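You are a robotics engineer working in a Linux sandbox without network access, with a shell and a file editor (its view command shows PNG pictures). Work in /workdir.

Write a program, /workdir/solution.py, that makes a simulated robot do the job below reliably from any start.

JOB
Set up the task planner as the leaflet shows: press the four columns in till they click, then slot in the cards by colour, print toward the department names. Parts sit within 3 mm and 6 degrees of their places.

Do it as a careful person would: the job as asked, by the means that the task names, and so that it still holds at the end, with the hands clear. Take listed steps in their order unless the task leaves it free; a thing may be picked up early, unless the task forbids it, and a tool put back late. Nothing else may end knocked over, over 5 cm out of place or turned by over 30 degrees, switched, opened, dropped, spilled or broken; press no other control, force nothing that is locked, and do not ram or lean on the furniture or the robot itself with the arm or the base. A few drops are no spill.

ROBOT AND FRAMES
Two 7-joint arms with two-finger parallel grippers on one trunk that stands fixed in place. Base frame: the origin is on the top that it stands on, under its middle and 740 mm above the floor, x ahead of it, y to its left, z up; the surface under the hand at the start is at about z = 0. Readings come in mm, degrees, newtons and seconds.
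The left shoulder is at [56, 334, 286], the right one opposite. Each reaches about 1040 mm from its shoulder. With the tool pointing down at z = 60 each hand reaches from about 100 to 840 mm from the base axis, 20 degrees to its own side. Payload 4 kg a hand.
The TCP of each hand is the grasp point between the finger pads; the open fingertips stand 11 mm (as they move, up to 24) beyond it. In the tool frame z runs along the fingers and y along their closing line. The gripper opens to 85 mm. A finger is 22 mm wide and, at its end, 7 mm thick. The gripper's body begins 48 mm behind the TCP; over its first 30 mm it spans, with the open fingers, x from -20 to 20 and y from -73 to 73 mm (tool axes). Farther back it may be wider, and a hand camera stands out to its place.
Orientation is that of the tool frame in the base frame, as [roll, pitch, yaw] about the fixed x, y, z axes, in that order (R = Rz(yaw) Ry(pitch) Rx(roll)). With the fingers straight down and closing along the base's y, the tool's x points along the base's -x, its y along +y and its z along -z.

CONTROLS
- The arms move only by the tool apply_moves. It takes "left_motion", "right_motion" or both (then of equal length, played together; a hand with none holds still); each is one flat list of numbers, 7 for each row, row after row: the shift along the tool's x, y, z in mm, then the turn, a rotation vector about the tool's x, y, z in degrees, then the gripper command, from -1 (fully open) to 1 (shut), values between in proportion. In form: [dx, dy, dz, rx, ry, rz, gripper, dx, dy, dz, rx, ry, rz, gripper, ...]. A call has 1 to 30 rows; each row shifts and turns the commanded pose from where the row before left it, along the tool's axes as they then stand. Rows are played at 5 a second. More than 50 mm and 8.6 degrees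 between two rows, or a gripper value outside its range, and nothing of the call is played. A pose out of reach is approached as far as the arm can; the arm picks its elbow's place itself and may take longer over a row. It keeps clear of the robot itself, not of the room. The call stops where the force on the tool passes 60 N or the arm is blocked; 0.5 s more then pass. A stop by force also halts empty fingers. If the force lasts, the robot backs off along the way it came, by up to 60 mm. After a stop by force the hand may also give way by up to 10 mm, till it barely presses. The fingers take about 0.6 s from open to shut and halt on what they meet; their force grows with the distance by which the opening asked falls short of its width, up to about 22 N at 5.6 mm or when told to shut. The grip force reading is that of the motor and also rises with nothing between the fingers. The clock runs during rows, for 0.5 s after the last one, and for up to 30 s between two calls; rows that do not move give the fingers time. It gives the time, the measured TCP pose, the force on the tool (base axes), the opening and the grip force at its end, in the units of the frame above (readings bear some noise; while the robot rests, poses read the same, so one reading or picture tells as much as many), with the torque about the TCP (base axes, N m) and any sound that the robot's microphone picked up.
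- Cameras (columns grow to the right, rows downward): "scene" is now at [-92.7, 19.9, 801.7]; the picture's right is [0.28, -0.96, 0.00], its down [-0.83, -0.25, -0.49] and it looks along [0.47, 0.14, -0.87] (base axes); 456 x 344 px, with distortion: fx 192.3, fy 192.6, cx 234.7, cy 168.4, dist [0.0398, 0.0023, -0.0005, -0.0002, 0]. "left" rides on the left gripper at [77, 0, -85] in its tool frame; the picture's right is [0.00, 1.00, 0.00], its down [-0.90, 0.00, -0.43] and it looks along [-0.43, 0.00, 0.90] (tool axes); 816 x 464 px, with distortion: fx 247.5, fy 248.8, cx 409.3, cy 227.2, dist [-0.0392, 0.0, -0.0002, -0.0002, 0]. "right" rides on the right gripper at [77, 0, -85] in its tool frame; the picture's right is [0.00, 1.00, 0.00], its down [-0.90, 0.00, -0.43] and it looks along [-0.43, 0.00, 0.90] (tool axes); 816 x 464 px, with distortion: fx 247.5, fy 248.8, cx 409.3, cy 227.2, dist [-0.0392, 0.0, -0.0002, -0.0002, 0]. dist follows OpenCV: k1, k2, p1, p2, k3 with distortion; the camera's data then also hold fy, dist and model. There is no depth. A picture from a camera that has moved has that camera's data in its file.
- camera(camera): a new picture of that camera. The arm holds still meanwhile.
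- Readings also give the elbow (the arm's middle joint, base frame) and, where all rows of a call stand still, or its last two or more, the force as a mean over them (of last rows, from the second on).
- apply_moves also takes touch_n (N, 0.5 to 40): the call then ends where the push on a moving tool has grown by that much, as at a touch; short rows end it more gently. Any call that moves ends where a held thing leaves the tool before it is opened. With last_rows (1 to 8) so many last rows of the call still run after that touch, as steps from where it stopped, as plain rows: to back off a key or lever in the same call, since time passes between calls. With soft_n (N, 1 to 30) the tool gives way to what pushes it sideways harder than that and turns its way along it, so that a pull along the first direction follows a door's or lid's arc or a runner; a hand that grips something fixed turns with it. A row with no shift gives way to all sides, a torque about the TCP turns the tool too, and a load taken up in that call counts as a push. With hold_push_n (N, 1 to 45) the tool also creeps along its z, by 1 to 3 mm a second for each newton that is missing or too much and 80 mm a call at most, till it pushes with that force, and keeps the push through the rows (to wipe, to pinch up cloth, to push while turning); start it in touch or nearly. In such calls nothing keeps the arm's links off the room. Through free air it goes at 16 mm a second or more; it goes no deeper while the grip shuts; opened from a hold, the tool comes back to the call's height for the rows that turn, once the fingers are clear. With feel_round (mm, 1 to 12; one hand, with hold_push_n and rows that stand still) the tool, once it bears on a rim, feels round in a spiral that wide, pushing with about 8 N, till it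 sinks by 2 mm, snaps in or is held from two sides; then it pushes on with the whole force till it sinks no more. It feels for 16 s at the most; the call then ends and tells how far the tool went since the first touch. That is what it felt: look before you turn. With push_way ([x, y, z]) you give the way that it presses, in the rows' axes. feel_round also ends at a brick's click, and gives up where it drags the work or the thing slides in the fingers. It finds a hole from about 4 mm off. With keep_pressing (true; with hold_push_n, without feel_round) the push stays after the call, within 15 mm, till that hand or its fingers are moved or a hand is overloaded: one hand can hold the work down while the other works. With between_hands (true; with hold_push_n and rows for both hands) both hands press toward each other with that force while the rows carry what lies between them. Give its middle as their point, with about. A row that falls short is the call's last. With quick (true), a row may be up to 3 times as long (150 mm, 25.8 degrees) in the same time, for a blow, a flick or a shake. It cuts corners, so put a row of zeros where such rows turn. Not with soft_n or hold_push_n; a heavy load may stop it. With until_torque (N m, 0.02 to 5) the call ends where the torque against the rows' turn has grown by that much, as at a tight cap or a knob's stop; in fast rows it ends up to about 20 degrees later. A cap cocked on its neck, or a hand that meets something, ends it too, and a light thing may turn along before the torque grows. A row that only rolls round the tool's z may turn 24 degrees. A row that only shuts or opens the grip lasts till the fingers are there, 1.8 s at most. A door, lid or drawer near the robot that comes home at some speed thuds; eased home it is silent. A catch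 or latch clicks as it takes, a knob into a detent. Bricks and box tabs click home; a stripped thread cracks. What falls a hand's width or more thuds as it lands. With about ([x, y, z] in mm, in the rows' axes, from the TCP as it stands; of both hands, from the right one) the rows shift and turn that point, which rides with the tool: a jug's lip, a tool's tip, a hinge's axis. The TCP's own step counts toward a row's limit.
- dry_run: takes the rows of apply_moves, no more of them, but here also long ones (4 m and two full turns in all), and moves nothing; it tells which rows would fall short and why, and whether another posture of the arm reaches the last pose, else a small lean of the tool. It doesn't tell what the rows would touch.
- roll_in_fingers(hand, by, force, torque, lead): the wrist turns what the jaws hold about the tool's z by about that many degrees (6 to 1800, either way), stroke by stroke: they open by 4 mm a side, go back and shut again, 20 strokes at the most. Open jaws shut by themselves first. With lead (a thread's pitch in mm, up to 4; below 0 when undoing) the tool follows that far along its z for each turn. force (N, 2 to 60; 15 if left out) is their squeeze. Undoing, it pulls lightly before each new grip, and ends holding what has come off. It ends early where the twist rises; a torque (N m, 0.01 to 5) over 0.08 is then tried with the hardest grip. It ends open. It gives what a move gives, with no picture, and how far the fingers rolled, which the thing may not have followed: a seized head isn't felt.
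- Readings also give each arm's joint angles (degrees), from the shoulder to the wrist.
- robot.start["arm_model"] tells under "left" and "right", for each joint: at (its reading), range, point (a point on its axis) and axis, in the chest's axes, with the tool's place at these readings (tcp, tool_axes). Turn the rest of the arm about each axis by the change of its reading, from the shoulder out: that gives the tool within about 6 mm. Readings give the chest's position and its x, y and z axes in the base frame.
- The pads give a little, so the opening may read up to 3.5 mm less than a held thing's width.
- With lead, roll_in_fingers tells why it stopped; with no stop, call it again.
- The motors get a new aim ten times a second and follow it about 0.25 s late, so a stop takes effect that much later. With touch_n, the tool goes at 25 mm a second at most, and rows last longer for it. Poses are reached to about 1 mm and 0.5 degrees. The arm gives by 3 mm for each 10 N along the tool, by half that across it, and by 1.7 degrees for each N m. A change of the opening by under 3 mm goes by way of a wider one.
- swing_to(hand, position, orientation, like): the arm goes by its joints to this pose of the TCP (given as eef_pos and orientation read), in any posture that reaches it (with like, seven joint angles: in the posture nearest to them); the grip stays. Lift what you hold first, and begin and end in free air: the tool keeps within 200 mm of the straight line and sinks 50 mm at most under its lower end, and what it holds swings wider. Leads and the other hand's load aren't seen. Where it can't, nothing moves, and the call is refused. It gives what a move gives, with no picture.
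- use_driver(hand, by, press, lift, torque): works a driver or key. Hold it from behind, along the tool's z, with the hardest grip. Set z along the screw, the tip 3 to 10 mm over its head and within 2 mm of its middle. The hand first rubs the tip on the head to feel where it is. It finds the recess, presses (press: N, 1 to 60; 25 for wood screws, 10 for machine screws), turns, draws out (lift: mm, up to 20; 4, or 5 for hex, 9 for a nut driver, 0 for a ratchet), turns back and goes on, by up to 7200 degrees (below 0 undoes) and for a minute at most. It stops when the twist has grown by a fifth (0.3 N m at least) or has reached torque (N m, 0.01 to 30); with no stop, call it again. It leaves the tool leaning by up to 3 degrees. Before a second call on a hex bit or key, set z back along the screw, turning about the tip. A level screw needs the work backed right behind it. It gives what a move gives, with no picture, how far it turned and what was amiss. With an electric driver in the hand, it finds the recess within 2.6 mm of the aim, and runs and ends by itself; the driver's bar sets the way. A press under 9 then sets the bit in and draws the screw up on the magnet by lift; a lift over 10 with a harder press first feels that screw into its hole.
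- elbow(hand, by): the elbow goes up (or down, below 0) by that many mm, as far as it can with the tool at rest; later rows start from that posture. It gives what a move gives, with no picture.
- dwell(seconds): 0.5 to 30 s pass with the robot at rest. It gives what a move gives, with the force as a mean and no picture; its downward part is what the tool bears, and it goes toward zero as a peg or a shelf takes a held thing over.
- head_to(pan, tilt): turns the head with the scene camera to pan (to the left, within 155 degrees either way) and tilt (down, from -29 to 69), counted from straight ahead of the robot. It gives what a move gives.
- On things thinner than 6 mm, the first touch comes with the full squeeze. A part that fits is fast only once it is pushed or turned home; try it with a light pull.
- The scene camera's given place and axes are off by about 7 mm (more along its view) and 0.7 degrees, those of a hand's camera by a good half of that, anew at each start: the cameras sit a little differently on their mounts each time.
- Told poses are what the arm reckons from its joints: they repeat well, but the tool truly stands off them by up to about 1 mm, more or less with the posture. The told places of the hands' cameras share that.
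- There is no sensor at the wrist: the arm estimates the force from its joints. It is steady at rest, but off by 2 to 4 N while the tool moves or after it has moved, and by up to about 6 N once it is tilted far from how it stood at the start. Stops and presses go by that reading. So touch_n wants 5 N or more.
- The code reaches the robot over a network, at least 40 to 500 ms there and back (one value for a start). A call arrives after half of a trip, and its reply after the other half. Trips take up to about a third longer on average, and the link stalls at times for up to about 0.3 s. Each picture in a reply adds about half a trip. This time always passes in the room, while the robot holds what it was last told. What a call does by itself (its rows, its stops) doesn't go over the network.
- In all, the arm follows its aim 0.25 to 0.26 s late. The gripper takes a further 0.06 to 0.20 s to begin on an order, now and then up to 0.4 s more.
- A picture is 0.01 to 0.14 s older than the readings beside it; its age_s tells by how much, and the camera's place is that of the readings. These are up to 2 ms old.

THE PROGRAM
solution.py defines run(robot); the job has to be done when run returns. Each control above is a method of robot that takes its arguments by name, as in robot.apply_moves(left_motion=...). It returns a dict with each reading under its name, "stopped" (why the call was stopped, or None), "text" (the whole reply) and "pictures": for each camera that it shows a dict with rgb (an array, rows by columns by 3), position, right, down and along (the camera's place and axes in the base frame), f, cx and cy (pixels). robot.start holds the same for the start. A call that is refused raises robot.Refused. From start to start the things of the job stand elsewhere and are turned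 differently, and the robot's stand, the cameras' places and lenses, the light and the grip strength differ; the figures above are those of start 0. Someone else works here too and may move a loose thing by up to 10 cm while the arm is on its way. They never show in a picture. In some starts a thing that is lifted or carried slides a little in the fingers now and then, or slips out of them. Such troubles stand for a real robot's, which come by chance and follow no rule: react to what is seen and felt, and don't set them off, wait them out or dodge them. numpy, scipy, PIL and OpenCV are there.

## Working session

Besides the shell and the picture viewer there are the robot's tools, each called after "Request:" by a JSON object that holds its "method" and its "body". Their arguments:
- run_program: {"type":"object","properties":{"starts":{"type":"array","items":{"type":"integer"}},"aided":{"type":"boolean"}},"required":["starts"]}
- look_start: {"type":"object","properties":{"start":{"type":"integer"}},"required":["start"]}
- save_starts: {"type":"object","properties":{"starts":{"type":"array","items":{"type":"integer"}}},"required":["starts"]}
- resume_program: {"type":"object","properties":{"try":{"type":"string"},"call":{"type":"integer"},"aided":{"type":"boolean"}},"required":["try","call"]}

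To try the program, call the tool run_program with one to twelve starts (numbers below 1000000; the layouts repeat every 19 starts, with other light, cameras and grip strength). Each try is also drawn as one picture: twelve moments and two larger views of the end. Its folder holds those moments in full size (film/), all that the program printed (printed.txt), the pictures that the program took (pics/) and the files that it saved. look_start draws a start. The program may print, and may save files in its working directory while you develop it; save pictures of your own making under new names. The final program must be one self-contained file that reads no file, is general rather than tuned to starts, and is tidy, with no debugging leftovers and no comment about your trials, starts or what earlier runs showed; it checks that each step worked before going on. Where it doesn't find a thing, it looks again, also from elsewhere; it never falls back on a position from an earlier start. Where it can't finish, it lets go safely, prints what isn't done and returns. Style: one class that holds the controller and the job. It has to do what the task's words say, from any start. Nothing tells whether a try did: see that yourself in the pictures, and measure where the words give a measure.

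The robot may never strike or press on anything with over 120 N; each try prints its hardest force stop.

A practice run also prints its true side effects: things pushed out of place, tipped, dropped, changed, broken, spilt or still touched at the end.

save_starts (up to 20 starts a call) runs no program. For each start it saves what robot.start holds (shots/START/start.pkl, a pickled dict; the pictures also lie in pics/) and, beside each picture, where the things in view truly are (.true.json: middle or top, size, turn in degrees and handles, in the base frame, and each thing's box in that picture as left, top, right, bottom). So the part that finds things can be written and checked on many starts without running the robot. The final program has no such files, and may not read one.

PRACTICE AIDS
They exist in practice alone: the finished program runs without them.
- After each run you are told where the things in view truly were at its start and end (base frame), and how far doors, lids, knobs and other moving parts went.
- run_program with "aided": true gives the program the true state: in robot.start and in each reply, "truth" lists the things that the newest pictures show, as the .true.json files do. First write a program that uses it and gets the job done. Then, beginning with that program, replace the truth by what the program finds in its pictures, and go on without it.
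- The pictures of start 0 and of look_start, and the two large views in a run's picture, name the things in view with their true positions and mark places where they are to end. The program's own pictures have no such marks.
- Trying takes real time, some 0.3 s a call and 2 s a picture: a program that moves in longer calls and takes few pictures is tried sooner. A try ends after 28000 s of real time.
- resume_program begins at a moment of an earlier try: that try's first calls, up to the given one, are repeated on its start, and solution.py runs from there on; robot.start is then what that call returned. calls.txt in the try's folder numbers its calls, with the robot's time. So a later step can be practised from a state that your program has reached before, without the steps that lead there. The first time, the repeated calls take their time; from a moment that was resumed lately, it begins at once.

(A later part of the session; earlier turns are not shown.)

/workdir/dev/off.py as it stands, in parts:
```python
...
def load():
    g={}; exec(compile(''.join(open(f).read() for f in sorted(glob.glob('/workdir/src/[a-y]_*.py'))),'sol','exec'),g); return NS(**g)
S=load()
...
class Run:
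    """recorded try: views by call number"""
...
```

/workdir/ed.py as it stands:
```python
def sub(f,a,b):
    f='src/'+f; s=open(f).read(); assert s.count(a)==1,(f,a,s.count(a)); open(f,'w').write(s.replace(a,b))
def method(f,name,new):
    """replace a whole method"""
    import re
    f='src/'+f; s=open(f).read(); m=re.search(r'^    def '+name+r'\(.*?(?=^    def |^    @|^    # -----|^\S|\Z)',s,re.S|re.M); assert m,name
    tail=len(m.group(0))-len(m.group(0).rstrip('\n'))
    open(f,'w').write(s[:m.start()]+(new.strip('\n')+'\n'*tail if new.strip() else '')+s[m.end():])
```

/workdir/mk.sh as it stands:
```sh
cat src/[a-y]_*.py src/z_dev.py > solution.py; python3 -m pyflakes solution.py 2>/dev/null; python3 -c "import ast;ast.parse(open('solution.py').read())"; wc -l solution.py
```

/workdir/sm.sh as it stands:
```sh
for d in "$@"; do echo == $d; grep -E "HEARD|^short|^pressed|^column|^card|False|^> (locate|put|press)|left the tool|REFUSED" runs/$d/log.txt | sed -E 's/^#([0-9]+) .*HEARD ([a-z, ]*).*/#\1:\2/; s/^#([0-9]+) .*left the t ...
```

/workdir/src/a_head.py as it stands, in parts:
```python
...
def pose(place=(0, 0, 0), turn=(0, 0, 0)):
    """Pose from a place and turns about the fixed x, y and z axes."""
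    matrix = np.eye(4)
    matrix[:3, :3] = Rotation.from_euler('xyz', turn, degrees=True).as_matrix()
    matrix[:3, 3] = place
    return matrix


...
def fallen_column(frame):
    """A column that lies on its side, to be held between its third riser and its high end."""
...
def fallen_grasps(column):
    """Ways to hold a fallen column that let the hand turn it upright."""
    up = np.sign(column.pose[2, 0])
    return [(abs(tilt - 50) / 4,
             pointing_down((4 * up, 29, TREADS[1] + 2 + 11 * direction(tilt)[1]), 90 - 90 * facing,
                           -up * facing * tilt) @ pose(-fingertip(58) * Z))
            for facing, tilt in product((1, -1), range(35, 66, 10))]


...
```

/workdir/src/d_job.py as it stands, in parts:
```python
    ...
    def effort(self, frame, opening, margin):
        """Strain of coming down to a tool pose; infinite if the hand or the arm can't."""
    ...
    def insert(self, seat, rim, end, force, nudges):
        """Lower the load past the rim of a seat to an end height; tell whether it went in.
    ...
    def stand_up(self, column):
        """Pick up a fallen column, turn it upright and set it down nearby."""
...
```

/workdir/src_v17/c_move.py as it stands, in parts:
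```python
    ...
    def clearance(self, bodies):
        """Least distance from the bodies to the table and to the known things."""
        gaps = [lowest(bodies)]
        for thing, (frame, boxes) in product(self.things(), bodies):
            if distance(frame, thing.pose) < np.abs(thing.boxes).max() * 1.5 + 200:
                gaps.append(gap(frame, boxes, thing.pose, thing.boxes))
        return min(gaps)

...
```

View /workdir/o.png

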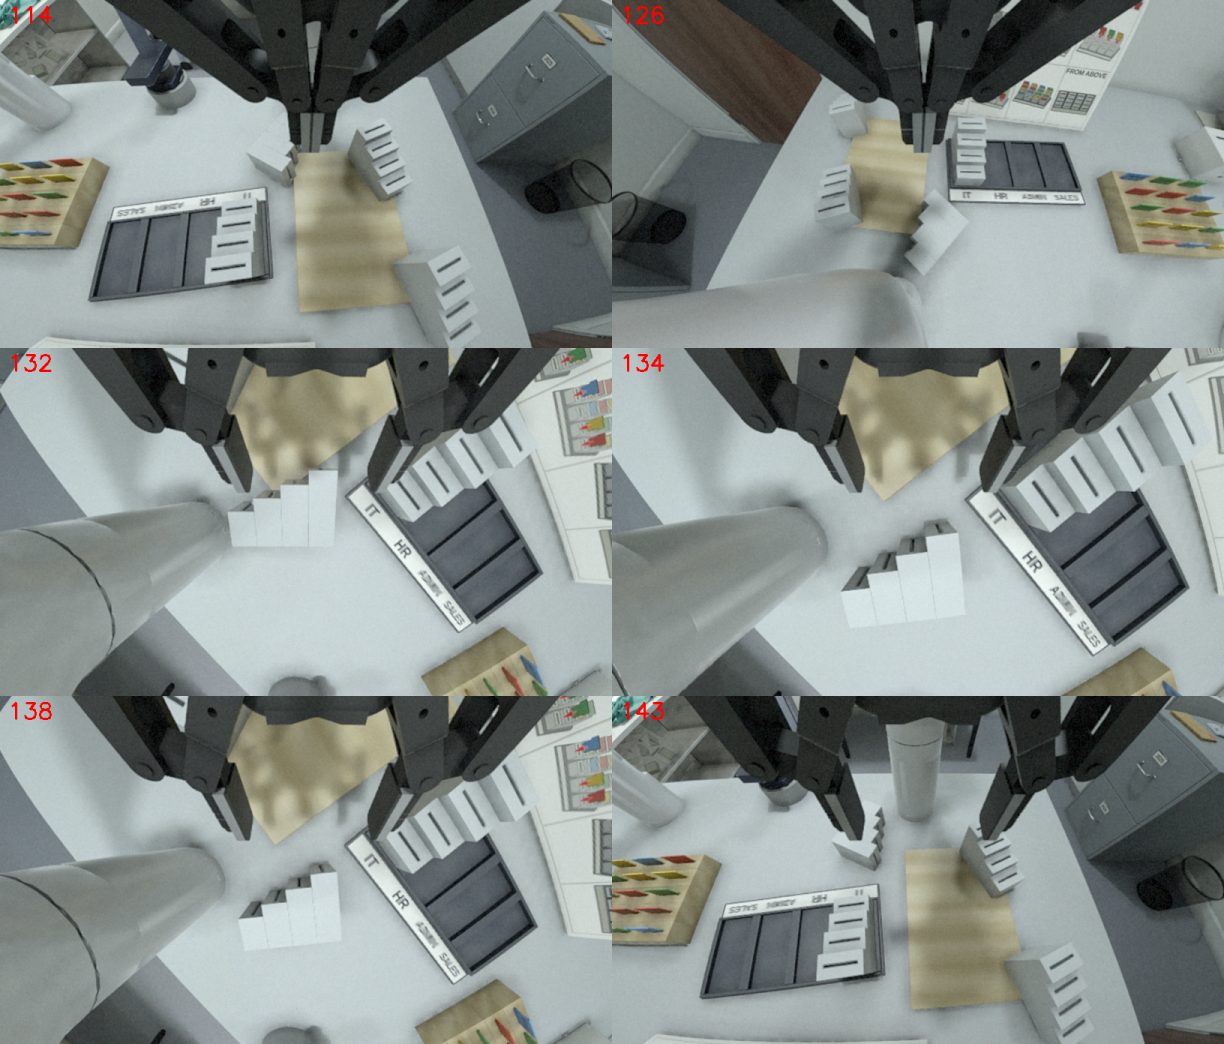

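```bash
cd /workdir; python3 - <<'E'
from ed import *
sub('a_head.py','range(35, 66, 10)','range(25, 86, 10)')
E
cat > t52.py <<'E'
import sys; sys.path.insert(0,'dev')
from off import *
rng=np.random.default_rng(0); tot=ok=0
for name in ('017_start33','017_start24','017_start16','017_start19'):
    r=Run(name); j=r.j; st=pickle.load(open(r.d+'/states.pkl','rb'))
    for k in sorted(st)[:4]:
      if len(pickle.loads(st[k])['columns'])==0: continue
      for _ in range(5):
        vars(j).update(pickle.loads(st[k])); j.reading=dict(j.reading,left_opening=0); c=j.columns.pop(rng.integers(len(j.columns)))
        while 1:
            p=c.pose[:3,3]+rng.uniform(0,.9)*(j.planner.pose[:3,3]-c.pose[:3,3])+np.r_[rng.normal(0,45,2),0]; p[2]=32
            s=S.pose(p,(0,90*rng.choice([-1,1]),rng.uniform(0,360)))
            if j.clearance([(s,S.COLUMN_BOXES)])>3.5 and p[0]>130: break
        got=[]; j.take=lambda c,g:got.append(g); t=time.time(); f=S.fallen_column(s); j.stand_up(f); tot+=1; ok+=bool(got)
        if not got: print(name,k,p.round(),s[:3,2].round(1),'pickable',sum(np.isfinite(j.effort(s@g,72,3)) for _,g in S.fallen_grasps(f)),round(time.time()-t,1))
        else: print(round(np.degrees(np.arccos(-got[0][2,2]))),f'({time.time()-t:.0f}s)',end=' ')
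print(ok,tot)
E
python3 t52.py 2>&1 | grep -v Warn
```

```text
55 (1s) 45 (1s) 017_start33 53 [236. 334.  32.] [-0.3  1.   0. ] pickable 0 0.2
017_start33 53 [298. 336.  32.] [-1.  -0.2  0. ] pickable 0 0.1
45 (1s) 75 (0s) 017_start33 74 [205. 249.  32.] [-0.7  0.7  0. ] pickable 0 0.1
55 (1s) 017_start33 74 [219. 454.  32.] [-0.2 -1.   0. ] pickable 0 0.2
55 (1s) 017_start33 97 [204. 288.  32.] [-0.9 -0.5  0. ] pickable 0 0.1
25 (0s) 65 (0s) 45 (1s) 45 (0s) 65 (0s) 017_start33 129 [202. 385.  32.] [-0.8  0.6  0. ] pickable 0 0.1
45 (0s) 45 (1s) 017_start33 129 [215. 267.  32.] [-0.6  0.8  0. ] pickable 0 0.1
017_start24 51 [326. 385.  32.] [-0.9  0.4  0. ] pickable 0 0.1
017_start24 51 [182. 293.  32.] [-0.5 -0.9  0. ] pickable 0 0.2
017_start24 51 [210. 335.  32.] [-0.9 -0.5  0. ] pickable 0 0.1
017_start24 51 [186. 333.  32.] [-0.1  1.   0. ] pickable 0 0.2
45 (1s) 55 (1s) 017_start24 83 [365. 393.  32.] [-0.9  0.5  0. ] pickable 0 0.1
017_start24 83 [259. 367.  32.] [-0.8  0.7  0. ] pickable 0 0.2
017_start24 83 [220. 429.  32.] [-0.9 -0.4  0. ] pickable 0 0.1
45 (0s) 45 (1s) 85 (0s) 017_start24 106 [365. 373.  32.] [-0.8  0.5  0. ] pickable 0 0.1
45 (1s) 85 (0s) 55 (1s) 55 (1s) 55 (1s) 55 (0s) 017_start24 128 [228. 408.  32.] [-1.   0.2  0. ] pickable 0 0.1
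017_start16 50 [289. 289.  32.] [-1.  -0.1  0. ] pickable 0 0.1
65 (0s) 85 (0s) 45 (0s) 017_start16 50 [304. 339.  32.] [-0.9 -0.5  0. ] pickable 0 0.1
35 (0s) 55 (0s) 017_start16 73 [355. 321.  32.] [ 0.7 -0.7  0. ] pickable 0 0.2
65 (0s) 45 (0s) 017_start16 105 [221. 425.  32.] [-1.  -0.2  0. ] pickable 0 0.1
85 (0s) 017_start16 105 [386. 534.  32.] [-0.6 -0.8  0. ] pickable 0 0.1
55 (0s) 55 (0s) 35 (0s) 017_start19 49 [354. 303.  32.] [-0.1  1.   0. ] pickable 0 0.3
45 (0s) 55 (0s) 85 (0s) 55 (0s) 017_start19 72 [398. 224.  32.] [0.5 0.8 0. ] pickable 0 0.2
45 (0s) 65 (0s) 017_start19 72 [306. 322.  32.] [ 1.  -0.1  0. ] pickable 0 0.2
85 (0s) 017_start19 103 [257. 321.  32.] [-0.4 -0.9  0. ] pickable 0 0.1
017_start19 103 [350. 353.  32.] [-0.8 -0.6  0. ] pickable 0 0.1
55 (0s) 65 (0s) 55 (0s) 55 (0s) 017_start19 134 [369. 297.  32.] [-1.   0.3  0. ] pickable 0 0.1
65 (0s) 45 (0s) 48 75
```

```bash
cd /workdir; sh mk.sh; python3 t47.py 2>&1 | tail -5
```

```text
1405 solution.py
Traceback (most recent call last):
  File "/workdir/t47.py", line 7, in <module>
    a=r.find('> locate_cards')[0]; b=[k for k in r.find('< find_cards') if k>a][0]
      ~~~~~~~~~~~~~~~~~~~~~~~~^^^
IndexError: list index out of range
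```

```bash
cd /workdir; cat t47.py;  python3 t47.py 017_start11 017_start16 017_start18 017_start19 016_start14 016_start12 016_start17 2>&1 | tail -15 | cut -c1-200
```

```text
"""find_cards / find_columns on recorded surveys"""
import sys; sys.path.insert(0,'dev')
from off import *
names=sys.argv[1:] or [os.path.basename(d) for d in sorted(glob.glob('runs/01[4-9]_*')) if os.path.exists(d+'/rec.pkl')]
for name in names:
    r=Run(name); j=r.j; T=[t for t in r.start['truth'] if 'card' in t['name']]
    a=r.find('> locate_cards')[0]; b=[k for k in r.find('< find_cards') if k>a][0]
    f=j.fit; got=[]
    def fit(t,v,*a,**k):
        s=f(t,v,*a,**k); got.append((s,t)); return s
    j.fit=fit
    V=[r.view(n) for n in r.cams_between(a,b)]; j.find_cards(V)
    ok=lambda c:min(np.linalg.norm(c.pose[:2,3]-t['centre'][:2])+99*(c.colour not in t['name']) for t in T)<8
    print(name,len(j.cards),'true min %.2f'%min(s for s,c in got if ok(c)),'false',[round(s,2) for s,c in got if not ok(c)],end=' | ')
    V=[r.view(n) for n in r.cams[:10]]; got.clear(); t0=time.time(); res=j.find_columns(V); t0=time.time()-t0
    ref=[l for l in r.log if l.startswith('< find_columns')][0]; ref=[np.array(x.split(),float) for x in re.findall(r'\[([^\]]*)\]',ref)]
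    d=[min((np.linalg.norm(inv[:3,3]),np.linalg.norm(S.turn_between(np.eye(4),inv))) for inv in (np.linalg.inv(S.pose(p[:3],p[3:]))@c.pose for p in ref)) for c in j.columns]
    near=lambda c:any(S.distance(c.pose,o.pose)<10 and c.pose[:3,0]@o.pose[:3,0]>.9 for o in j.columns)
    print(res,len(got),'%.1fs'%t0,[round(float(s),2) for s,c in got if any(c is o for o in j.columns)],'false max %.2f'%max([0]+[s for s,c in got if not near(c)]),np.round(d,1).tolist(),flush=True)
017_start11 15 true min 0.65 false [] | True 8 0.9s [0.69, 0.99, 1.0, 1.0, 0.97, 1.0, 1.0, 1.0] false max 0.00 [[0.1, 0.1], [0.3, 0.1], [0.3, 0.1], [0.1, 0.1]]
017_start16 15 true min 0.59 false [np.float64(0.12)] | True 12 1.1s [0.9, 0.97, 0.99, 0.99, 0.54, 0.99, 0.95, 0.97] false max 0.34 [[0.3, 0.1], [0.3, 0.1], [0.3, 0.0], [0.4, 0.1]]
017_start18 15 true min 0.58 false [] | True 8 0.9s [0.85, 0.99, 0.87, 1.0, 0.97, 0.98, 0.94, 0.97] false max 0.00 [[0.2, 0.1], [0.4, 0.2], [0.2, 0.1], [0.3, 0.1]]
017_start19 15 true min 0.59 false [] | True 8 1.1s [0.84, 0.98, 0.84, 0.94, 0.74, 0.96, 0.84, 0.93] false max 0.00 [[0.1, 0.0], [0.3, 0.0], [0.1, 0.1], [0.5, 0.1]]
016_start14 15 true min 0.59 false [np.float64(0.09)] | True 8 1.0s [0.91, 1.0, 0.75, 1.0, 0.96, 0.99, 0.96, 0.97] false max 0.00 [[0.4, 0.3], [0.5, 0.2], [0.4, 0.2], [0.3, 0.1]]
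016_start12 15 true min 0.73 false [] | True 8 0.9s [0.87, 0.97, 0.9, 0.97, 0.95, 0.97, 0.98, 0.99] false max 0.00 [[0.5, 0.3], [0.4, 0.1], [0.2, 0.1], [0.4, 0.1]]
Traceback (most recent call last):
  File "/workdir/t47.py", line 6, in <module>
    r=Run(name); j=r.j; T=[t for t in r.start['truth'] if 'card' in t['name']]
  File "/workdir/dev/off.py", line 36, in __init__
    s.d=run_dir(n); s.start,s.rec=pickle.load(open(s.d+'/rec.pkl','rb')); s.log=open(s.d+'/log.txt').read().split('\n'); s.j=S.PlannerJob(Fake(s.start))
                                              ~~~~^^^^^^^^^^^^^^^^^^^^^
FileNotFoundError: [Errno 2] No such file or directory: '/workdir/runs/016_start17/rec.pkl'
```

Request:
{"method": "run_program", "body": {"starts": [100,101,102,103,104,105,106,107,108,109]}}

```text
start 100: the program ran to its end; ended at 1229 s after 553 calls; force stops 0; side effects: none; picture: runs/025_start100/film.png
truly, at the start (base frame, mm): planner base middle [348.0, 168.0, 8.0], turned -96.0 degrees; red planner card middle [251.0, -118.0, 36.0], turned -84.0 degrees; yellow planner card middle [193.0, -194.0, 36.0], turned -84.0 degrees; blue planner card middle [310.0, -42.0, 36.0], turned -84.0 degrees; green planner card middle [225.0, -191.0, 36.0], turned -84.0 degrees; red planner card middle [179.0, -55.0, 36.0], turned -84.0 degrees; red planner card middle [284.0, -115.0, 36.0], turned -84.0 degrees; green planner card middle [324.0, -181.0, 36.0], turned -84.0 degrees; yellow planner card middle [212.0, -52.0, 36.0], turned -84.0 degrees; yellow planner card middle [258.0, -188.0, 36.0], turned -84.0 degrees; blue planner card middle [186.0, -125.0, 36.0], turned -84.0 degrees; green planner card middle [317.0, -112.0, 36.0], turned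 -84.0 degrees; green planner card middle [244.0, -49.0, 36.0], turned -84.0 degrees; blue planner card middle [291.0, -185.0, 36.0], turned -84.0 degrees; yellow planner card middle [218.0, -121.0, 36.0], turned -84.0 degrees; red planner card middle [277.0, -45.0, 36.0], turned -84.0 degrees
truly, at the end (base frame, mm): planner base middle [348.0, 168.0, 8.0], turned -96.0 degrees; red planner card middle [380.0, 200.0, 72.0], turned -96.0 degrees; yellow planner card middle [364.0, 57.0, 72.0], turned -96.0 degrees; blue planner card middle [401.0, 126.0, 86.0], turned -96.0 degrees; green planner card middle [392.0, 54.0, 86.0], turned -96.0 degrees; red planner card middle [417.0, 269.0, 86.0], turned -95.0 degrees; red planner card middle [306.0, 64.0, 44.0], turned -96.0 degrees; green planner card middle [343.0, 132.0, 58.0], turned -96.0 degrees; yellow planner card middle [409.0, 197.0, 86.0], turned -97.0 degrees; yellow planner card middle [359.0, 275.0, 58.0], turned -96.0 degrees; blue planner card middle [351.0, 204.0, 58.0], turned -96.0 degrees; green planner card middle [372.0, 129.0, 72.0], turned -96.0 degrees; green planner card middle [335.0, 61.0, 58.0], turned -97.0 degrees; blue planner card middle [330.0, 278.0, 44.0], turned -96.0 degrees; yellow planner card middle [314.0, 136.0, 44.0], turned -96.0 degrees; red planner card middle [387.0, 273.0, 72.0], turned -96.0 degrees
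The planner is set up.
real 1187 cpu 53 MB 289 sim 1228.7 calls 553 {'snap': 7, 'pop': 3, 'short': 20, 'locate_': 1, 'press_at': 7, 'REFUSED': 1}

start 101: the program ran to its end; ended at 1236 s after 523 calls; force stops 0; side effects: none; picture: runs/025_start101/film.png
truly, at the start (base frame, mm): planner base middle [393.0, 106.0, 8.0], turned 89.0 degrees; red planner card middle [289.0, -188.0, 36.0], turned -89.0 degrees; yellow planner card middle [224.0, -260.0, 36.0], turned -89.0 degrees; blue planner card middle [353.0, -117.0, 36.0], turned -89.0 degrees; green planner card middle [257.0, -259.0, 36.0], turned -89.0 degrees; red planner card middle [221.0, -120.0, 36.0], turned -89.0 degrees; red planner card middle [322.0, -187.0, 36.0], turned -89.0 degrees; green planner card middle [356.0, -257.0, 36.0], turned -89.0 degrees; yellow planner card middle [254.0, -119.0, 36.0], turned -89.0 degrees; yellow planner card middle [290.0, -258.0, 36.0], turned -89.0 degrees; blue planner card middle [223.0, -190.0, 36.0], turned -89.0 degrees; green planner card middle [355.0, -187.0, 36.0], turned -89.0 degrees; green planner card middle [287.0, -118.0, 36.0], turned -89.0 degrees; blue planner card middle [323.0, -257.0, 36.0], turned -89.0 degrees; yellow planner card middle [256.0, -189.0, 36.0], turned -89.0 degrees; red planner card middle [320.0, -117.0, 36.0], turned -89.0 degrees
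truly, at the end (base frame, mm): planner base middle [393.0, 105.0, 8.0], turned 89.0 degrees; red planner card middle [425.0, 213.0, 44.0], turned 89.0 degrees; yellow planner card middle [394.0, -3.0, 58.0], turned 90.0 degrees; blue planner card middle [336.0, 142.0, 86.0], turned 90.0 degrees; green planner card middle [395.0, 141.0, 58.0], turned 90.0 degrees; red planner card middle [335.0, -2.0, 86.0], turned 90.0 degrees; red planner card middle [364.0, -2.0, 72.0], turned 90.0 degrees; green planner card middle [366.0, 142.0, 72.0], turned 89.0 degrees; yellow planner card middle [367.0, 213.0, 72.0], turned 89.0 degrees; yellow planner card middle [336.0, 70.0, 86.0], turned 89.0 degrees; blue planner card middle [394.0, 70.0, 58.0], turned 90.0 degrees; green planner card middle [337.0, 214.0, 86.0], turned 90.0 degrees; green planner card middle [396.0, 214.0, 58.0], turned 90.0 degrees; blue planner card middle [422.0, -2.0, 44.0], turned 90.0 degrees; yellow planner card middle [424.0, 142.0, 44.0], turned 89.0 degrees; red planner card middle [365.0, 70.0, 72.0], turned 89.0 degrees
The planner is set up.
real 1199 cpu 49 MB 288 sim 1235.6 calls 523 {'snap': 5, 'pop': 1, 'short': 19, 'locate_': 1, 'press_at': 5}

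start 102: the program ran to its end; ended at 1194 s after 549 calls; force stops 0; side effects: none; picture: runs/025_start102/film.png
truly, at the start (base frame, mm): planner base middle [315.0, 138.0, 8.0], turned 14.0 degrees; red planner card middle [302.0, -193.0, 36.0], turned -91.0 degrees; yellow planner card middle [235.0, -262.0, 36.0], turned -91.0 degrees; blue planner card middle [369.0, -124.0, 36.0], turned -91.0 degrees; green planner card middle [268.0, -262.0, 36.0], turned -91.0 degrees; red planner card middle [237.0, -122.0, 36.0], turned -91.0 degrees; red planner card middle [335.0, -193.0, 36.0], turned -91.0 degrees; green planner card middle [367.0, -264.0, 36.0], turned -91.0 degrees; yellow planner card middle [270.0, -122.0, 36.0], turned -91.0 degrees; yellow planner card middle [301.0, -263.0, 36.0], turned -91.0 degrees; blue planner card middle [236.0, -192.0, 36.0], turned -91.0 degrees; green planner card middle [368.0, -194.0, 36.0], turned -91.0 degrees; green planner card middle [303.0, -123.0, 36.0], turned -91.0 degrees; blue planner card middle [334.0, -263.0, 36.0], turned -91.0 degrees; yellow planner card middle [269.0, -192.0, 36.0], turned -91.0 degrees; red planner card middle [336.0, -123.0, 36.0], turned -91.0 degrees
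truly, at the end (base frame, mm): planner base middle [315.0, 138.0, 8.0], turned 14.0 degrees; green planner card middle [351.0, 146.0, 58.0], turned 14.0 degrees; green planner card middle [343.0, 174.0, 72.0], turned 14.0 degrees; yellow planner card middle [414.0, 192.0, 72.0], turned 14.0 degrees; green planner card middle [407.0, 219.0, 86.0], turned 15.0 degrees; green planner card middle [420.0, 163.0, 58.0], turned 14.0 degrees; blue planner card middle [337.0, 202.0, 86.0], turned 14.0 degrees; yellow planner card middle [266.0, 185.0, 86.0], turned 14.0 degrees; red planner card middle [427.0, 135.0, 44.0], turned 15.0 degrees; slotted column middle [417.0, 177.0, 50.0], turned 14.0 degrees; slotted column middle [207.0, 125.0, 50.0], turned 14.0 degrees; slotted column middle [347.0, 160.0, 50.0], turned 14.0 degrees; slotted column middle [277.0, 142.0, 50.0], turned 14.0 degrees; planner leaflet middle [602.0, 1.0, 133.0], turned -93.0 degrees; yellow plug middle [244.0, -536.0, 6.0], turned 0.0 degrees; red plug middle [205.0, -518.0, 6.0], turned 0.0 degrees
The planner is set up.
real 1172 cpu 49 MB 288 sim 1193.8 calls 549 {'snap': 8, 'pop': 4, 'sight False': 1, 'short': 20, 'locate_': 1, 'press_at': 7}

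start 103: the program ran to its end; ended at 1170 s after 553 calls; force stops 0; side effects: none; picture: runs/025_start103/film.png
truly, at the start (base frame, mm): planner base middle [292.0, 123.0, 8.0], turned 108.0 degrees; red planner card middle [308.0, -167.0, 36.0], turned -88.0 degrees; yellow planner card middle [244.0, -239.0, 36.0], turned -88.0 degrees; blue planner card middle [372.0, -95.0, 36.0], turned -88.0 degrees; green planner card middle [277.0, -238.0, 36.0], turned -88.0 degrees; red planner card middle [240.0, -99.0, 36.0], turned -88.0 degrees; red planner card middle [341.0, -166.0, 36.0], turned -88.0 degrees; green planner card middle [376.0, -235.0, 36.0], turned -88.0 degrees; yellow planner card middle [273.0, -98.0, 36.0], turned -88.0 degrees; yellow planner card middle [310.0, -237.0, 36.0], turned -88.0 degrees; blue planner card middle [242.0, -169.0, 36.0], turned -88.0 degrees; green planner card middle [374.0, -165.0, 36.0], turned -88.0 degrees; green planner card middle [306.0, -97.0, 36.0], turned -88.0 degrees; blue planner card middle [343.0, -236.0, 36.0], turned -88.0 degrees; yellow planner card middle [275.0, -168.0, 36.0], turned -88.0 degrees; red planner card middle [339.0, -96.0, 36.0], turned -88.0 degrees
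truly, at the end (base frame, mm): planner base middle [292.0, 123.0, 8.0], turned 108.0 degrees; red planner card middle [271.0, 3.0, 86.0], turned 108.0 degrees; yellow planner card middle [326.0, 21.0, 58.0], turned 108.0 degrees; blue planner card middle [227.0, 141.0, 86.0], turned 108.0 degrees; green planner card middle [255.0, 149.0, 72.0], turned 108.0 degrees; red planner card middle [287.0, 235.0, 44.0], turned 108.0 degrees; red planner card middle [277.0, 80.0, 72.0], turned 108.0 degrees; green planner card middle [282.0, 158.0, 58.0], turned 108.0 degrees; yellow planner card middle [232.0, 217.0, 72.0], turned 108.0 degrees; yellow planner card middle [309.0, 166.0, 44.0], turned 108.0 degrees; blue planner card middle [354.0, 29.0, 44.0], turned 108.0 degrees; green planner card middle [204.0, 209.0, 86.0], turned 108.0 degrees; green planner card middle [260.0, 226.0, 58.0], turned 108.0 degrees; blue planner card middle [304.0, 89.0, 58.0], turned 108.0 degrees; yellow planner card middle [249.0, 72.0, 86.0], turned 108.0 degrees; red planner card middle [298.0, 11.0, 72.0], turned 108.0 degrees
The planner is set up.
real 1175 cpu 55 MB 288 sim 1169.9 calls 553 {'snap': 6, 'pop': 2, 'short': 19, 'locate_': 1, 'press_at': 6}

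start 104: the program ran to its end; ended at 1188 s after 553 calls; force stops 0; side effects: none; picture: runs/025_start104/film.png
truly, at the start (base frame, mm): planner base middle [288.0, 133.0, 8.0], turned 85.0 degrees; red planner card middle [298.0, -167.0, 36.0], turned -88.0 degrees; yellow planner card middle [235.0, -239.0, 36.0], turned -88.0 degrees; blue planner card middle [361.0, -94.0, 36.0], turned -88.0 degrees; green planner card middle [268.0, -238.0, 36.0], turned -88.0 degrees; red planner card middle [229.0, -100.0, 36.0], turned -88.0 degrees; red planner card middle [331.0, -165.0, 36.0], turned -88.0 degrees; green planner card middle [367.0, -234.0, 36.0], turned -88.0 degrees; yellow planner card middle [262.0, -98.0, 36.0], turned -88.0 degrees; yellow planner card middle [301.0, -237.0, 36.0], turned -88.0 degrees; blue planner card middle [232.0, -169.0, 36.0], turned -88.0 degrees; green planner card middle [364.0, -164.0, 36.0], turned -88.0 degrees; green planner card middle [295.0, -97.0, 36.0], turned -88.0 degrees; blue planner card middle [334.0, -235.0, 36.0], turned -88.0 degrees; yellow planner card middle [265.0, -168.0, 36.0], turned -88.0 degrees; red planner card middle [328.0, -95.0, 36.0], turned -88.0 degrees
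truly, at the end (base frame, mm): planner base middle [288.0, 132.0, 8.0], turned 85.0 degrees; red planner card middle [257.0, 99.0, 72.0], turned 85.0 degrees; yellow planner card middle [271.0, 243.0, 72.0], turned 85.0 degrees; blue planner card middle [235.0, 174.0, 86.0], turned 85.0 degrees; green planner card middle [264.0, 171.0, 72.0], turned 85.0 degrees; red planner card middle [328.0, 237.0, 44.0], turned 85.0 degrees; red planner card middle [251.0, 27.0, 72.0], turned 85.0 degrees; green planner card middle [292.0, 168.0, 58.0], turned 85.0 degrees; yellow planner card middle [322.0, 165.0, 44.0], turned 84.0 degrees; yellow planner card middle [228.0, 102.0, 86.0], turned 84.0 degrees; blue planner card middle [308.0, 22.0, 44.0], turned 85.0 degrees; green planner card middle [241.0, 246.0, 86.0], turned 85.0 degrees; green planner card middle [299.0, 240.0, 58.0], turned 85.0 degrees; blue planner card middle [286.0, 96.0, 58.0], turned 85.0 degrees; yellow planner card middle [279.0, 25.0, 58.0], turned 85.0 degrees; red planner card middle [221.0, 30.0, 86.0], turned 85.0 degrees
The planner is set up.
real 1208 cpu 52 MB 288 sim 1188.2 calls 553 {'snap': 5, 'pop': 1, 'thud': 1, 'left the tool': 1, 'insert False': 1, 'short': 18, 'locate_': 3, 'press_at': 8}

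start 105: the program ran to its end; ended at 1376 s after 721 calls; force stops 0; side effects: none; picture: runs/025_start105/film.png
truly, at the start (base frame, mm): planner base middle [320.0, 204.0, 8.0], turned -85.0 degrees; red planner card middle [265.0, -75.0, 36.0], turned -90.0 degrees; yellow planner card middle [199.0, -145.0, 36.0], turned -90.0 degrees; blue planner card middle [331.0, -5.0, 36.0], turned -90.0 degrees; green planner card middle [232.0, -145.0, 36.0], turned -90.0 degrees; red planner card middle [199.0, -5.0, 36.0], turned -90.0 degrees; red planner card middle [298.0, -75.0, 36.0], turned -90.0 degrees; green planner card middle [331.0, -145.0, 36.0], turned -90.0 degrees; yellow planner card middle [232.0, -5.0, 36.0], turned -90.0 degrees; yellow planner card middle [265.0, -145.0, 36.0], turned -90.0 degrees; blue planner card middle [199.0, -75.0, 36.0], turned -90.0 degrees; green planner card middle [331.0, -75.0, 36.0], turned -90.0 degrees; green planner card middle [265.0, -5.0, 36.0], turned -90.0 degrees; blue planner card middle [298.0, -145.0, 36.0], turned -90.0 degrees; yellow planner card middle [232.0, -75.0, 36.0], turned -90.0 degrees; red planner card middle [298.0, -5.0, 36.0], turned -90.0 degrees
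truly, at the end (base frame, mm): planner base middle [320.0, 204.0, 8.0], turned -85.0 degrees; red planner card middle [301.0, 94.0, 45.0], turned -84.0 degrees; yellow planner card middle [373.0, 245.0, 86.0], turned -85.0 degrees; blue planner card middle [380.0, 174.0, 86.0], turned -84.0 degrees; green planner card middle [322.0, 168.0, 58.0], turned -84.0 degrees; red planner card middle [366.0, 317.0, 86.0], turned -85.0 degrees; red planner card middle [344.0, 242.0, 72.0], turned -85.0 degrees; green planner card middle [351.0, 170.0, 72.0], turned -85.0 degrees; yellow planner card middle [293.0, 166.0, 44.0], turned -85.0 degrees; yellow planner card middle [308.0, 311.0, 58.0], turned -84.0 degrees; blue planner card middle [280.0, 308.0, 44.0], turned -85.0 degrees; green planner card middle [384.0, 102.0, 93.0], turned -85.0 degrees; green planner card middle [328.0, 96.0, 61.0], turned -84.0 degrees; blue planner card middle [315.0, 240.0, 58.0], turned -84.0 degrees; yellow planner card middle [356.0, 99.0, 77.0], turned -85.0 degrees; red planner card middle [337.0, 314.0, 72.0], turned -84.0 degrees
Not done: not every column was heard to click; no card home in column 4, row 4; no card home in column 4, row 3
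real 1388 cpu 79 MB 288 sim 1376.1 calls 721 {'snap': 6, 'pop': 3, 'left the tool': 1, 'insert False': 1, 'short': 19, 'locate_': 3, 'press_at': 20}

start 106: the program ran to its end; ended at 1158 s after 523 calls; force stops 0; side effects: none; picture: runs/025_start106/film.png
truly, at the start (base frame, mm): planner base middle [364.0, 123.0, 8.0], turned -85.0 degrees; red planner card middle [307.0, -171.0, 36.0], turned -84.0 degrees; yellow planner card middle [249.0, -247.0, 36.0], turned -84.0 degrees; blue planner card middle [366.0, -94.0, 36.0], turned -84.0 degrees; green planner card middle [282.0, -244.0, 36.0], turned -84.0 degrees; red planner card middle [234.0, -108.0, 36.0], turned -84.0 degrees; red planner card middle [340.0, -167.0, 36.0], turned -84.0 degrees; green planner card middle [380.0, -233.0, 36.0], turned -84.0 degrees; yellow planner card middle [267.0, -104.0, 36.0], turned -84.0 degrees; yellow planner card middle [314.0, -240.0, 36.0], turned -84.0 degrees; blue planner card middle [242.0, -177.0, 36.0], turned -84.0 degrees; green planner card middle [373.0, -164.0, 36.0], turned -84.0 degrees; green planner card middle [300.0, -101.0, 36.0], turned -84.0 degrees; blue planner card middle [347.0, -237.0, 36.0], turned -84.0 degrees; yellow planner card middle [274.0, -174.0, 36.0], turned -84.0 degrees; red planner card middle [333.0, -98.0, 36.0], turned -84.0 degrees
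truly, at the end (base frame, mm): planner base middle [364.0, 123.0, 8.0], turned -85.0 degrees; red planner card middle [381.0, 233.0, 72.0], turned -85.0 degrees; yellow planner card middle [337.0, 85.0, 44.0], turned -85.0 degrees; blue planner card middle [324.0, 227.0, 44.0], turned -85.0 degrees; green planner card middle [366.0, 87.0, 58.0], turned -85.0 degrees; red planner card middle [410.0, 236.0, 86.0], turned -85.0 degrees; red planner card middle [388.0, 162.0, 72.0], turned -85.0 degrees; green planner card middle [430.0, 21.0, 86.0], turned -84.0 degrees; yellow planner card middle [418.0, 164.0, 86.0], turned -85.0 degrees; yellow planner card middle [402.0, 18.0, 72.0], turned -85.0 degrees; blue planner card middle [423.0, 93.0, 86.0], turned -85.0 degrees; green planner card middle [373.0, 16.0, 58.0], turned -84.0 degrees; green planner card middle [395.0, 89.0, 72.0], turned -85.0 degrees; blue planner card middle [359.0, 158.0, 58.0], turned -85.0 degrees; yellow planner card middle [353.0, 230.0, 58.0], turned -85.0 degrees; red planner card middle [344.0, 13.0, 44.0], turned -84.0 degrees
The planner is set up.
real 1159 cpu 48 MB 285 sim 1158.3 calls 523 {'snap': 5, 'pop': 1, 'short': 19, 'locate_': 1, 'press_at': 5}

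start 107: the program ran to its end; ended at 986 s after 519 calls; force stops 0; side effects: none; picture: runs/025_start107/film.png
truly, at the start (base frame, mm): planner base middle [327.0, 54.0, 8.0], turned -94.0 degrees; red planner card middle [315.0, -225.0, 36.0], turned -90.0 degrees; yellow planner card middle [249.0, -295.0, 36.0], turned -90.0 degrees; blue planner card middle [381.0, -155.0, 36.0], turned -90.0 degrees; green planner card middle [282.0, -295.0, 36.0], turned -90.0 degrees; red planner card middle [249.0, -155.0, 36.0], turned -90.0 degrees; red planner card middle [348.0, -225.0, 36.0], turned -90.0 degrees; green planner card middle [381.0, -295.0, 36.0], turned -90.0 degrees; yellow planner card middle [282.0, -155.0, 36.0], turned -90.0 degrees; yellow planner card middle [315.0, -295.0, 36.0], turned -90.0 degrees; blue planner card middle [249.0, -225.0, 36.0], turned -90.0 degrees; green planner card middle [381.0, -225.0, 36.0], turned -90.0 degrees; green planner card middle [315.0, -155.0, 36.0], turned -90.0 degrees; blue planner card middle [348.0, -295.0, 36.0], turned -90.0 degrees; yellow planner card middle [282.0, -225.0, 36.0], turned -90.0 degrees; red planner card middle [348.0, -155.0, 36.0], turned -90.0 degrees
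truly, at the end (base frame, mm): planner base middle [327.0, 54.0, 8.0], turned -94.0 degrees; red planner card middle [358.0, 87.0, 72.0], turned -94.0 degrees; yellow planner card middle [334.0, 162.0, 58.0], turned -94.0 degrees; blue planner card middle [328.0, 90.0, 58.0], turned -94.0 degrees; green planner card middle [323.0, 18.0, 58.0], turned -94.0 degrees; red planner card middle [392.0, 158.0, 86.0], turned -94.0 degrees; red planner card middle [363.0, 160.0, 72.0], turned -94.0 degrees; green planner card middle [319.0, -53.0, 58.0], turned -94.0 degrees; yellow planner card middle [386.0, 86.0, 86.0], turned -94.0 degrees; yellow planner card middle [294.0, 21.0, 44.0], turned -94.0 degrees; blue planner card middle [381.0, 14.0, 86.0], turned -94.0 degrees; green planner card middle [376.0, -57.0, 86.0], turned -94.0 degrees; green planner card middle [352.0, 16.0, 72.0], turned -94.0 degrees; blue planner card middle [305.0, 164.0, 44.0], turned -94.0 degrees; yellow planner card middle [348.0, -56.0, 72.0], turned -94.0 degrees; red planner card middle [290.0, -52.0, 44.0], turned -94.0 degrees
The planner is set up.
real 1040 cpu 48 MB 288 sim 985.6 calls 519 {'snap': 5, 'pop': 1, 'short': 19, 'locate_': 1, 'press_at': 5}

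start 108: the program ran to its end; ended at 1059 s after 575 calls; force stops 0; side effects: none; picture: runs/025_start108/film.png
truly, at the start (base frame, mm): planner base middle [281.0, 203.0, 8.0], turned -88.0 degrees; red planner card middle [254.0, -74.0, 36.0], turned -86.0 degrees; yellow planner card middle [193.0, -148.0, 36.0], turned -86.0 degrees; blue planner card middle [316.0, 0.0, 36.0], turned -86.0 degrees; green planner card middle [225.0, -146.0, 36.0], turned -86.0 degrees; red planner card middle [184.0, -8.0, 36.0], turned -86.0 degrees; red planner card middle [287.0, -72.0, 36.0], turned -86.0 degrees; green planner card middle [324.0, -139.0, 36.0], turned -86.0 degrees; yellow planner card middle [217.0, -6.0, 36.0], turned -86.0 degrees; yellow planner card middle [258.0, -144.0, 36.0], turned -86.0 degrees; blue planner card middle [188.0, -78.0, 36.0], turned -86.0 degrees; green planner card middle [320.0, -70.0, 36.0], turned -86.0 degrees; green planner card middle [250.0, -4.0, 36.0], turned -86.0 degrees; blue planner card middle [291.0, -141.0, 36.0], turned -86.0 degrees; yellow planner card middle [221.0, -76.0, 36.0], turned -86.0 degrees; red planner card middle [283.0, -2.0, 36.0], turned -86.0 degrees
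truly, at the end (base frame, mm): planner base middle [281.0, 203.0, 8.0], turned -88.0 degrees; red planner card middle [308.0, 240.0, 72.0], turned -88.0 degrees; yellow planner card middle [337.0, 241.0, 86.0], turned -88.0 degrees; blue planner card middle [248.0, 309.0, 44.0], turned -88.0 degrees; green planner card middle [281.0, 167.0, 58.0], turned -88.0 degrees; red planner card middle [255.0, 94.0, 44.0], turned -88.0 degrees; red planner card middle [334.0, 312.0, 86.0], turned -88.0 degrees; green planner card middle [311.0, 168.0, 72.0], turned -88.0 degrees; yellow planner card middle [313.0, 96.0, 72.0], turned -88.0 degrees; yellow planner card middle [252.0, 165.0, 44.0], turned -88.0 degrees; blue planner card middle [339.0, 169.0, 86.0], turned -88.0 degrees; green planner card middle [342.0, 97.0, 86.0], turned -87.0 degrees; green planner card middle [284.0, 95.0, 58.0], turned -88.0 degrees; blue planner card middle [278.0, 239.0, 58.0], turned -88.0 degrees; yellow planner card middle [276.0, 311.0, 58.0], turned -88.0 degrees; red planner card middle [306.0, 312.0, 72.0], turned -88.0 degrees
The planner is set up.
real 1112 cpu 62 MB 288 sim 1058.7 calls 575 {'snap': 7, 'pop': 3, 'left the tool': 2, 'sight False': 2, 'pick False': 2, 'short': 19, 'locate_': 2, 'press_at': 6}

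start 109: the program ran to its end; ended at 1166 s after 552 calls; force stops 0; side effects: none; picture: runs/025_start109/film.png
truly, at the start (base frame, mm): planner base middle [359.0, 123.0, 8.0], turned -82.0 degrees; red planner card middle [298.0, -189.0, 36.0], turned -87.0 degrees; yellow planner card middle [236.0, -263.0, 36.0], turned -87.0 degrees; blue planner card middle [361.0, -116.0, 36.0], turned -87.0 degrees; green planner card middle [269.0, -261.0, 36.0], turned -87.0 degrees; red planner card middle [229.0, -123.0, 36.0], turned -87.0 degrees; red planner card middle [331.0, -188.0, 36.0], turned -87.0 degrees; green planner card middle [368.0, -256.0, 36.0], turned -87.0 degrees; yellow planner card middle [262.0, -121.0, 36.0], turned -87.0 degrees; yellow planner card middle [302.0, -259.0, 36.0], turned -87.0 degrees; blue planner card middle [232.0, -193.0, 36.0], turned -87.0 degrees; green planner card middle [364.0, -186.0, 36.0], turned -87.0 degrees; green planner card middle [295.0, -120.0, 36.0], turned -87.0 degrees; blue planner card middle [335.0, -258.0, 36.0], turned -87.0 degrees; yellow planner card middle [265.0, -191.0, 36.0], turned -87.0 degrees; red planner card middle [328.0, -118.0, 36.0], turned -87.0 degrees
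truly, at the end (base frame, mm): planner base middle [360.0, 123.0, 8.0], turned -82.0 degrees; red planner card middle [402.0, 237.0, 86.0], turned -82.0 degrees; yellow planner card middle [344.0, 230.0, 58.0], turned -81.0 degrees; blue planner card middle [354.0, 159.0, 58.0], turned -82.0 degrees; green planner card middle [373.0, 16.0, 58.0], turned -82.0 degrees; red planner card middle [382.0, 163.0, 72.0], turned -82.0 degrees; red planner card middle [372.0, 234.0, 72.0], turned -82.0 degrees; green planner card middle [431.0, 24.0, 86.0], turned -82.0 degrees; yellow planner card middle [411.0, 167.0, 86.0], turned -82.0 degrees; yellow planner card middle [403.0, 20.0, 72.0], turned -82.0 degrees; blue planner card middle [315.0, 227.0, 44.0], turned -82.0 degrees; green planner card middle [364.0, 88.0, 58.0], turned -82.0 degrees; green planner card middle [392.0, 91.0, 72.0], turned -82.0 degrees; blue planner card middle [421.0, 96.0, 86.0], turned -82.0 degrees; yellow planner card middle [335.0, 84.0, 44.0], turned -83.0 degrees; red planner card middle [344.0, 13.0, 44.0], turned -83.0 degrees
The planner is set up.
real 1172 cpu 48 MB 288 sim 1165.7 calls 552 {'snap': 5, 'pop': 1, 'left the tool': 1, 'pick False': 1, 'short': 22, 'locate_': 1, 'press_at': 5}
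```

```bash
cd /workdir; sh sm.sh 025_start105 025_start104 025_start108 025_start109 025_start100 025_start102 | cut -c1-1300
```

```text
== 025_start105
locate_cards find_columns False [345.8 497.8 5.5 -0.4 0.2 114.3] [227.2 679.8 0.4 0.1 -0.1 139.6] [176.7 453.5 5.3 -0.1 0.1 -32.7] find_columns False [345.4 497.8 6.1 -0.2 -0. 114.3] [227.2 679.8 0.4 0.1 -0.1 139.6] [176.7 453.5 5.3 -0.1 0.1 -32.7] find_columns False [345.4 497.8 6.1 -0.2 -0. 114.3] [227.2 679.8 0.3 0.1 -0.1 139.6] [176.7 453.5 5.3 -0.1 0.1 -32.7] find_columns False [345.4 497.8 6.1 -0.2 -0. 114.3] [176.7 453.5 5.3 -0.1 0.1 -32.7] [227.2 679.8 0.3 0.1 -0.1 139.6] | column  t15. #81:snap s0.1 | column 1 #105:snap s-0.7 #106:pop press_at #116:snap p-2.4T | column 2 #129:LOST insert False put_back locate_planner locate_columns find_columns False find_columns False find_columns False find_columns False [521.5 558.4 0. 0. 0.2 111.2] put_back find_columns False find_columns False find_columns False | column 2 #199:snap s-0.1 #200:pop press_at #209:snap p-1.1T | column 3 s2.5 #233:pop press_at #242:snap p-1.7T press_at p-2.0T press_at p-1.5T press_at p4.4T press_at p-1.4T press_at p-1.0T press_at p-1.7T press_at p1.4T press_at p-1.0T press_at p-1.8T press_at p-2.1T press_at p4.4T press_at p-1.3T press_at p-1.5T press_at p-1.4T press_at p4.2T | c03 s17.9 p-0.7T | c13 s17.6 p-1.0T | c23 s19.2 p-1.8T | c33 s17.7 p7.3T press_at p7.1T | c02 s18.2 p-0.2T | c12 s17.6 p-0.5T | 
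== 025_start104
locate_cards | column  t20. #71:snap s0.2 | column 1 #94:snap s-0.1 | column 2 t5. #109:thud insert False put_back locate_planner locate_columns press_at p-1.6T press_at p-1.4T press_at #140:snap p-2.0T | column 3 t10. #160:snap s-0.6 #161:pop press_at #170:snap p-1.8T press_at p-1.6T press_at p-1.2T press_at p-1.0T press_at p-1.6T | c03 s17.8 p-1.1T | c13 s18.6 p-0.4T | c23 s18.2 p-1.0T | c33 t-5. s17.9 p-1.5T | c02 s18.0 p-0.7T | c12 s17.4 p-0.5T | c22 s17.8 p-0.9T | c32 t-5. s17.7 p-0.9T | c01 s17.8 p-0.6T | c11 s17.1 p-0.4T | c21 s18.1 p-0.6T | c31 s18.6 p-0.7T | c0 s18.7 p-0.7T | c2 s18.1 p-0.9T | c3 s18.0 p-0.7T put_back 
== 025_start108
locate_cards | column 3 t30. sight False sight False locate_columns find_columns False [330.8 467.2 5.8 -0.2 0.4 -92.7] [335.4 561.5 5.3 -0.3 0.6 -92.6] [155.7 634.1 2.7 -2.2 1.4 29.6] find_columns False [335.8 560.8 6.3 0.1 0.4 -92.8] [331. 466.8 6.6 0.1 0.3 -92.8] [157.2 630.7 5.2 -3.4 2.1 30.3] find_columns False [331.1 467.2 6.6 0.1 0.7 -92.7] [335.8 560.8 6.3 0.1 0.4 -92.8] [157.3 630.7 5.2 -3.4 2.1 30.3] | column 3 t20. #93:snap s0.3 | column 2 #116:snap s0.0 #117:pop press_at #126:snap p-1.5T | column 1 t5. #147:snap s0.0 #148:pop press_at #157:snap p-1.9T | column  t5. #178:snap s0.0 press_at p-1.4T press_at p-1.3T press_at p-2.1T press_at p-2.1T | c03 s18.3 p-1.0T | c13 s17.8 p-0.9T | c23 s18.5 p-1.0T | c33 #291:LOST pick False s18.1 p-1.5T | c02 #331:pop s18.1 #335:snap p-0.8T | c12 s18.1 p-0.8T | c22 s18.6 p-1.0T | c32 s17.6 p-1.2T | c01 t25. s17.5 p-2.0T | c11 t5. #437:LOST pick False s18.5 p-1.1T | c21 s18.3 p-1.0T | c31 s18.0 p-1.2T | c0 t30. s17.8 p-1.3T | c2 t5. s17.9 p-1.1T | c3 s18.0 p-1.0T put_back 
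== 025_start109
locate_cards | column  s7.1 s5.9 s7.0 #82:snap s-0.3 | column 1 t15. #105:snap s0.2 | column 2 #126:snap s-1.4 #127:pop press_at #136:snap p-1.4T | column 3 t20. #158:snap s0.2 press_at p-1.4T press_at p-1.3T press_at p-1.5T press_at p-1.3T | c03 s17.3 p-1.0T | c13 s17.9 p-1.2T | c23 s18.1 p-1.2T | c33 s18.1 p-1.4T | c02 s18.3 p-0.8T | c12 s18.1 p-0.8T | c22 s17.5 p-0.6T | c32 s18.5 p-0.9T | c01 s17.9 p-0.3T | c11 s18.7 p-0.6T | c21 s18.0 p-1.0T | c31 s18.2 p-0.9T | c0 s17.6 p-0.5T | c2 s17.5 p-0.9T | c3 pick False #529:LOST s18.9 p-1.0T put_back 
== 025_start100
locate_cards | column 3 t-35. R s3.9 #80:snap s-1.3 | column 2 t20. #104:snap s0.1 #105:pop press_at #114:snap p-3.7T | column 1 #135:snap s-0.6 #136:pop press_at #145:snap p-3.7T | column  #166:snap s-0.1 #167:pop press_at #176:snap p-4.1T press_at p-4.0T press_at p-3.4T press_at p-3.4T press_at p-3.5T | c03 s17.8 p-3.2T | c13 s17.5 p-3.1T | c23 s17.8 p-3.1T | c33 s17.4 p-3.4T | c02 s18.2 p-2.6T | c12 s18.0 p-2.6T | c22 s18.5 p-2.9T | c32 s17.7 p-2.9T | c01 s18.0 p-2.6T | c11 s18.6 p-2.7T | c21 s18.3 p-3.1T | c31 s17.2 p-2.8T | c0 s17.5 p-3.2T | c2 s18.1 p-3.1T | c3 s17.9 p-2.8T put_back 
== 025_start102
locate_cards | column 2 t5. #70:snap s0.4 | column 3 #92:snap s0.1 #93:pop press_at #102:snap p-1.9T | column 1 #123:snap s-0.1 #124:pop press_at #133:snap p-1.7T | column  t5. #154:snap s-0.5 #155:pop press_at #164:snap p-1.5T press_at p-1.5T press_at p-1.7T press_at p-1.2T press_at p-1.3T | c03 t10. #214:pop s17.4 #218:snap p-1.4T | c13 s18.4 p-1.1T | c23 sight False s17.9 p-1.1T | c33 s17.5 p-1.0T | c02 t5. s18.1 p-0.9T | c12 s17.1 p-0.9T | c22 s18.1 p-1.0T | c32 s18.1 p-0.9T | c01 s30.1 s18.9 p-0.9T | c11 s18.1 p-0.4T | c21 s18.2 p-0.9T | c31 s18.6 p-0.6T | c0 s17.8 p-1.2T | c2 s18.2 p-1.2T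 | c3 s17.6 p-0.8T put_back 
```

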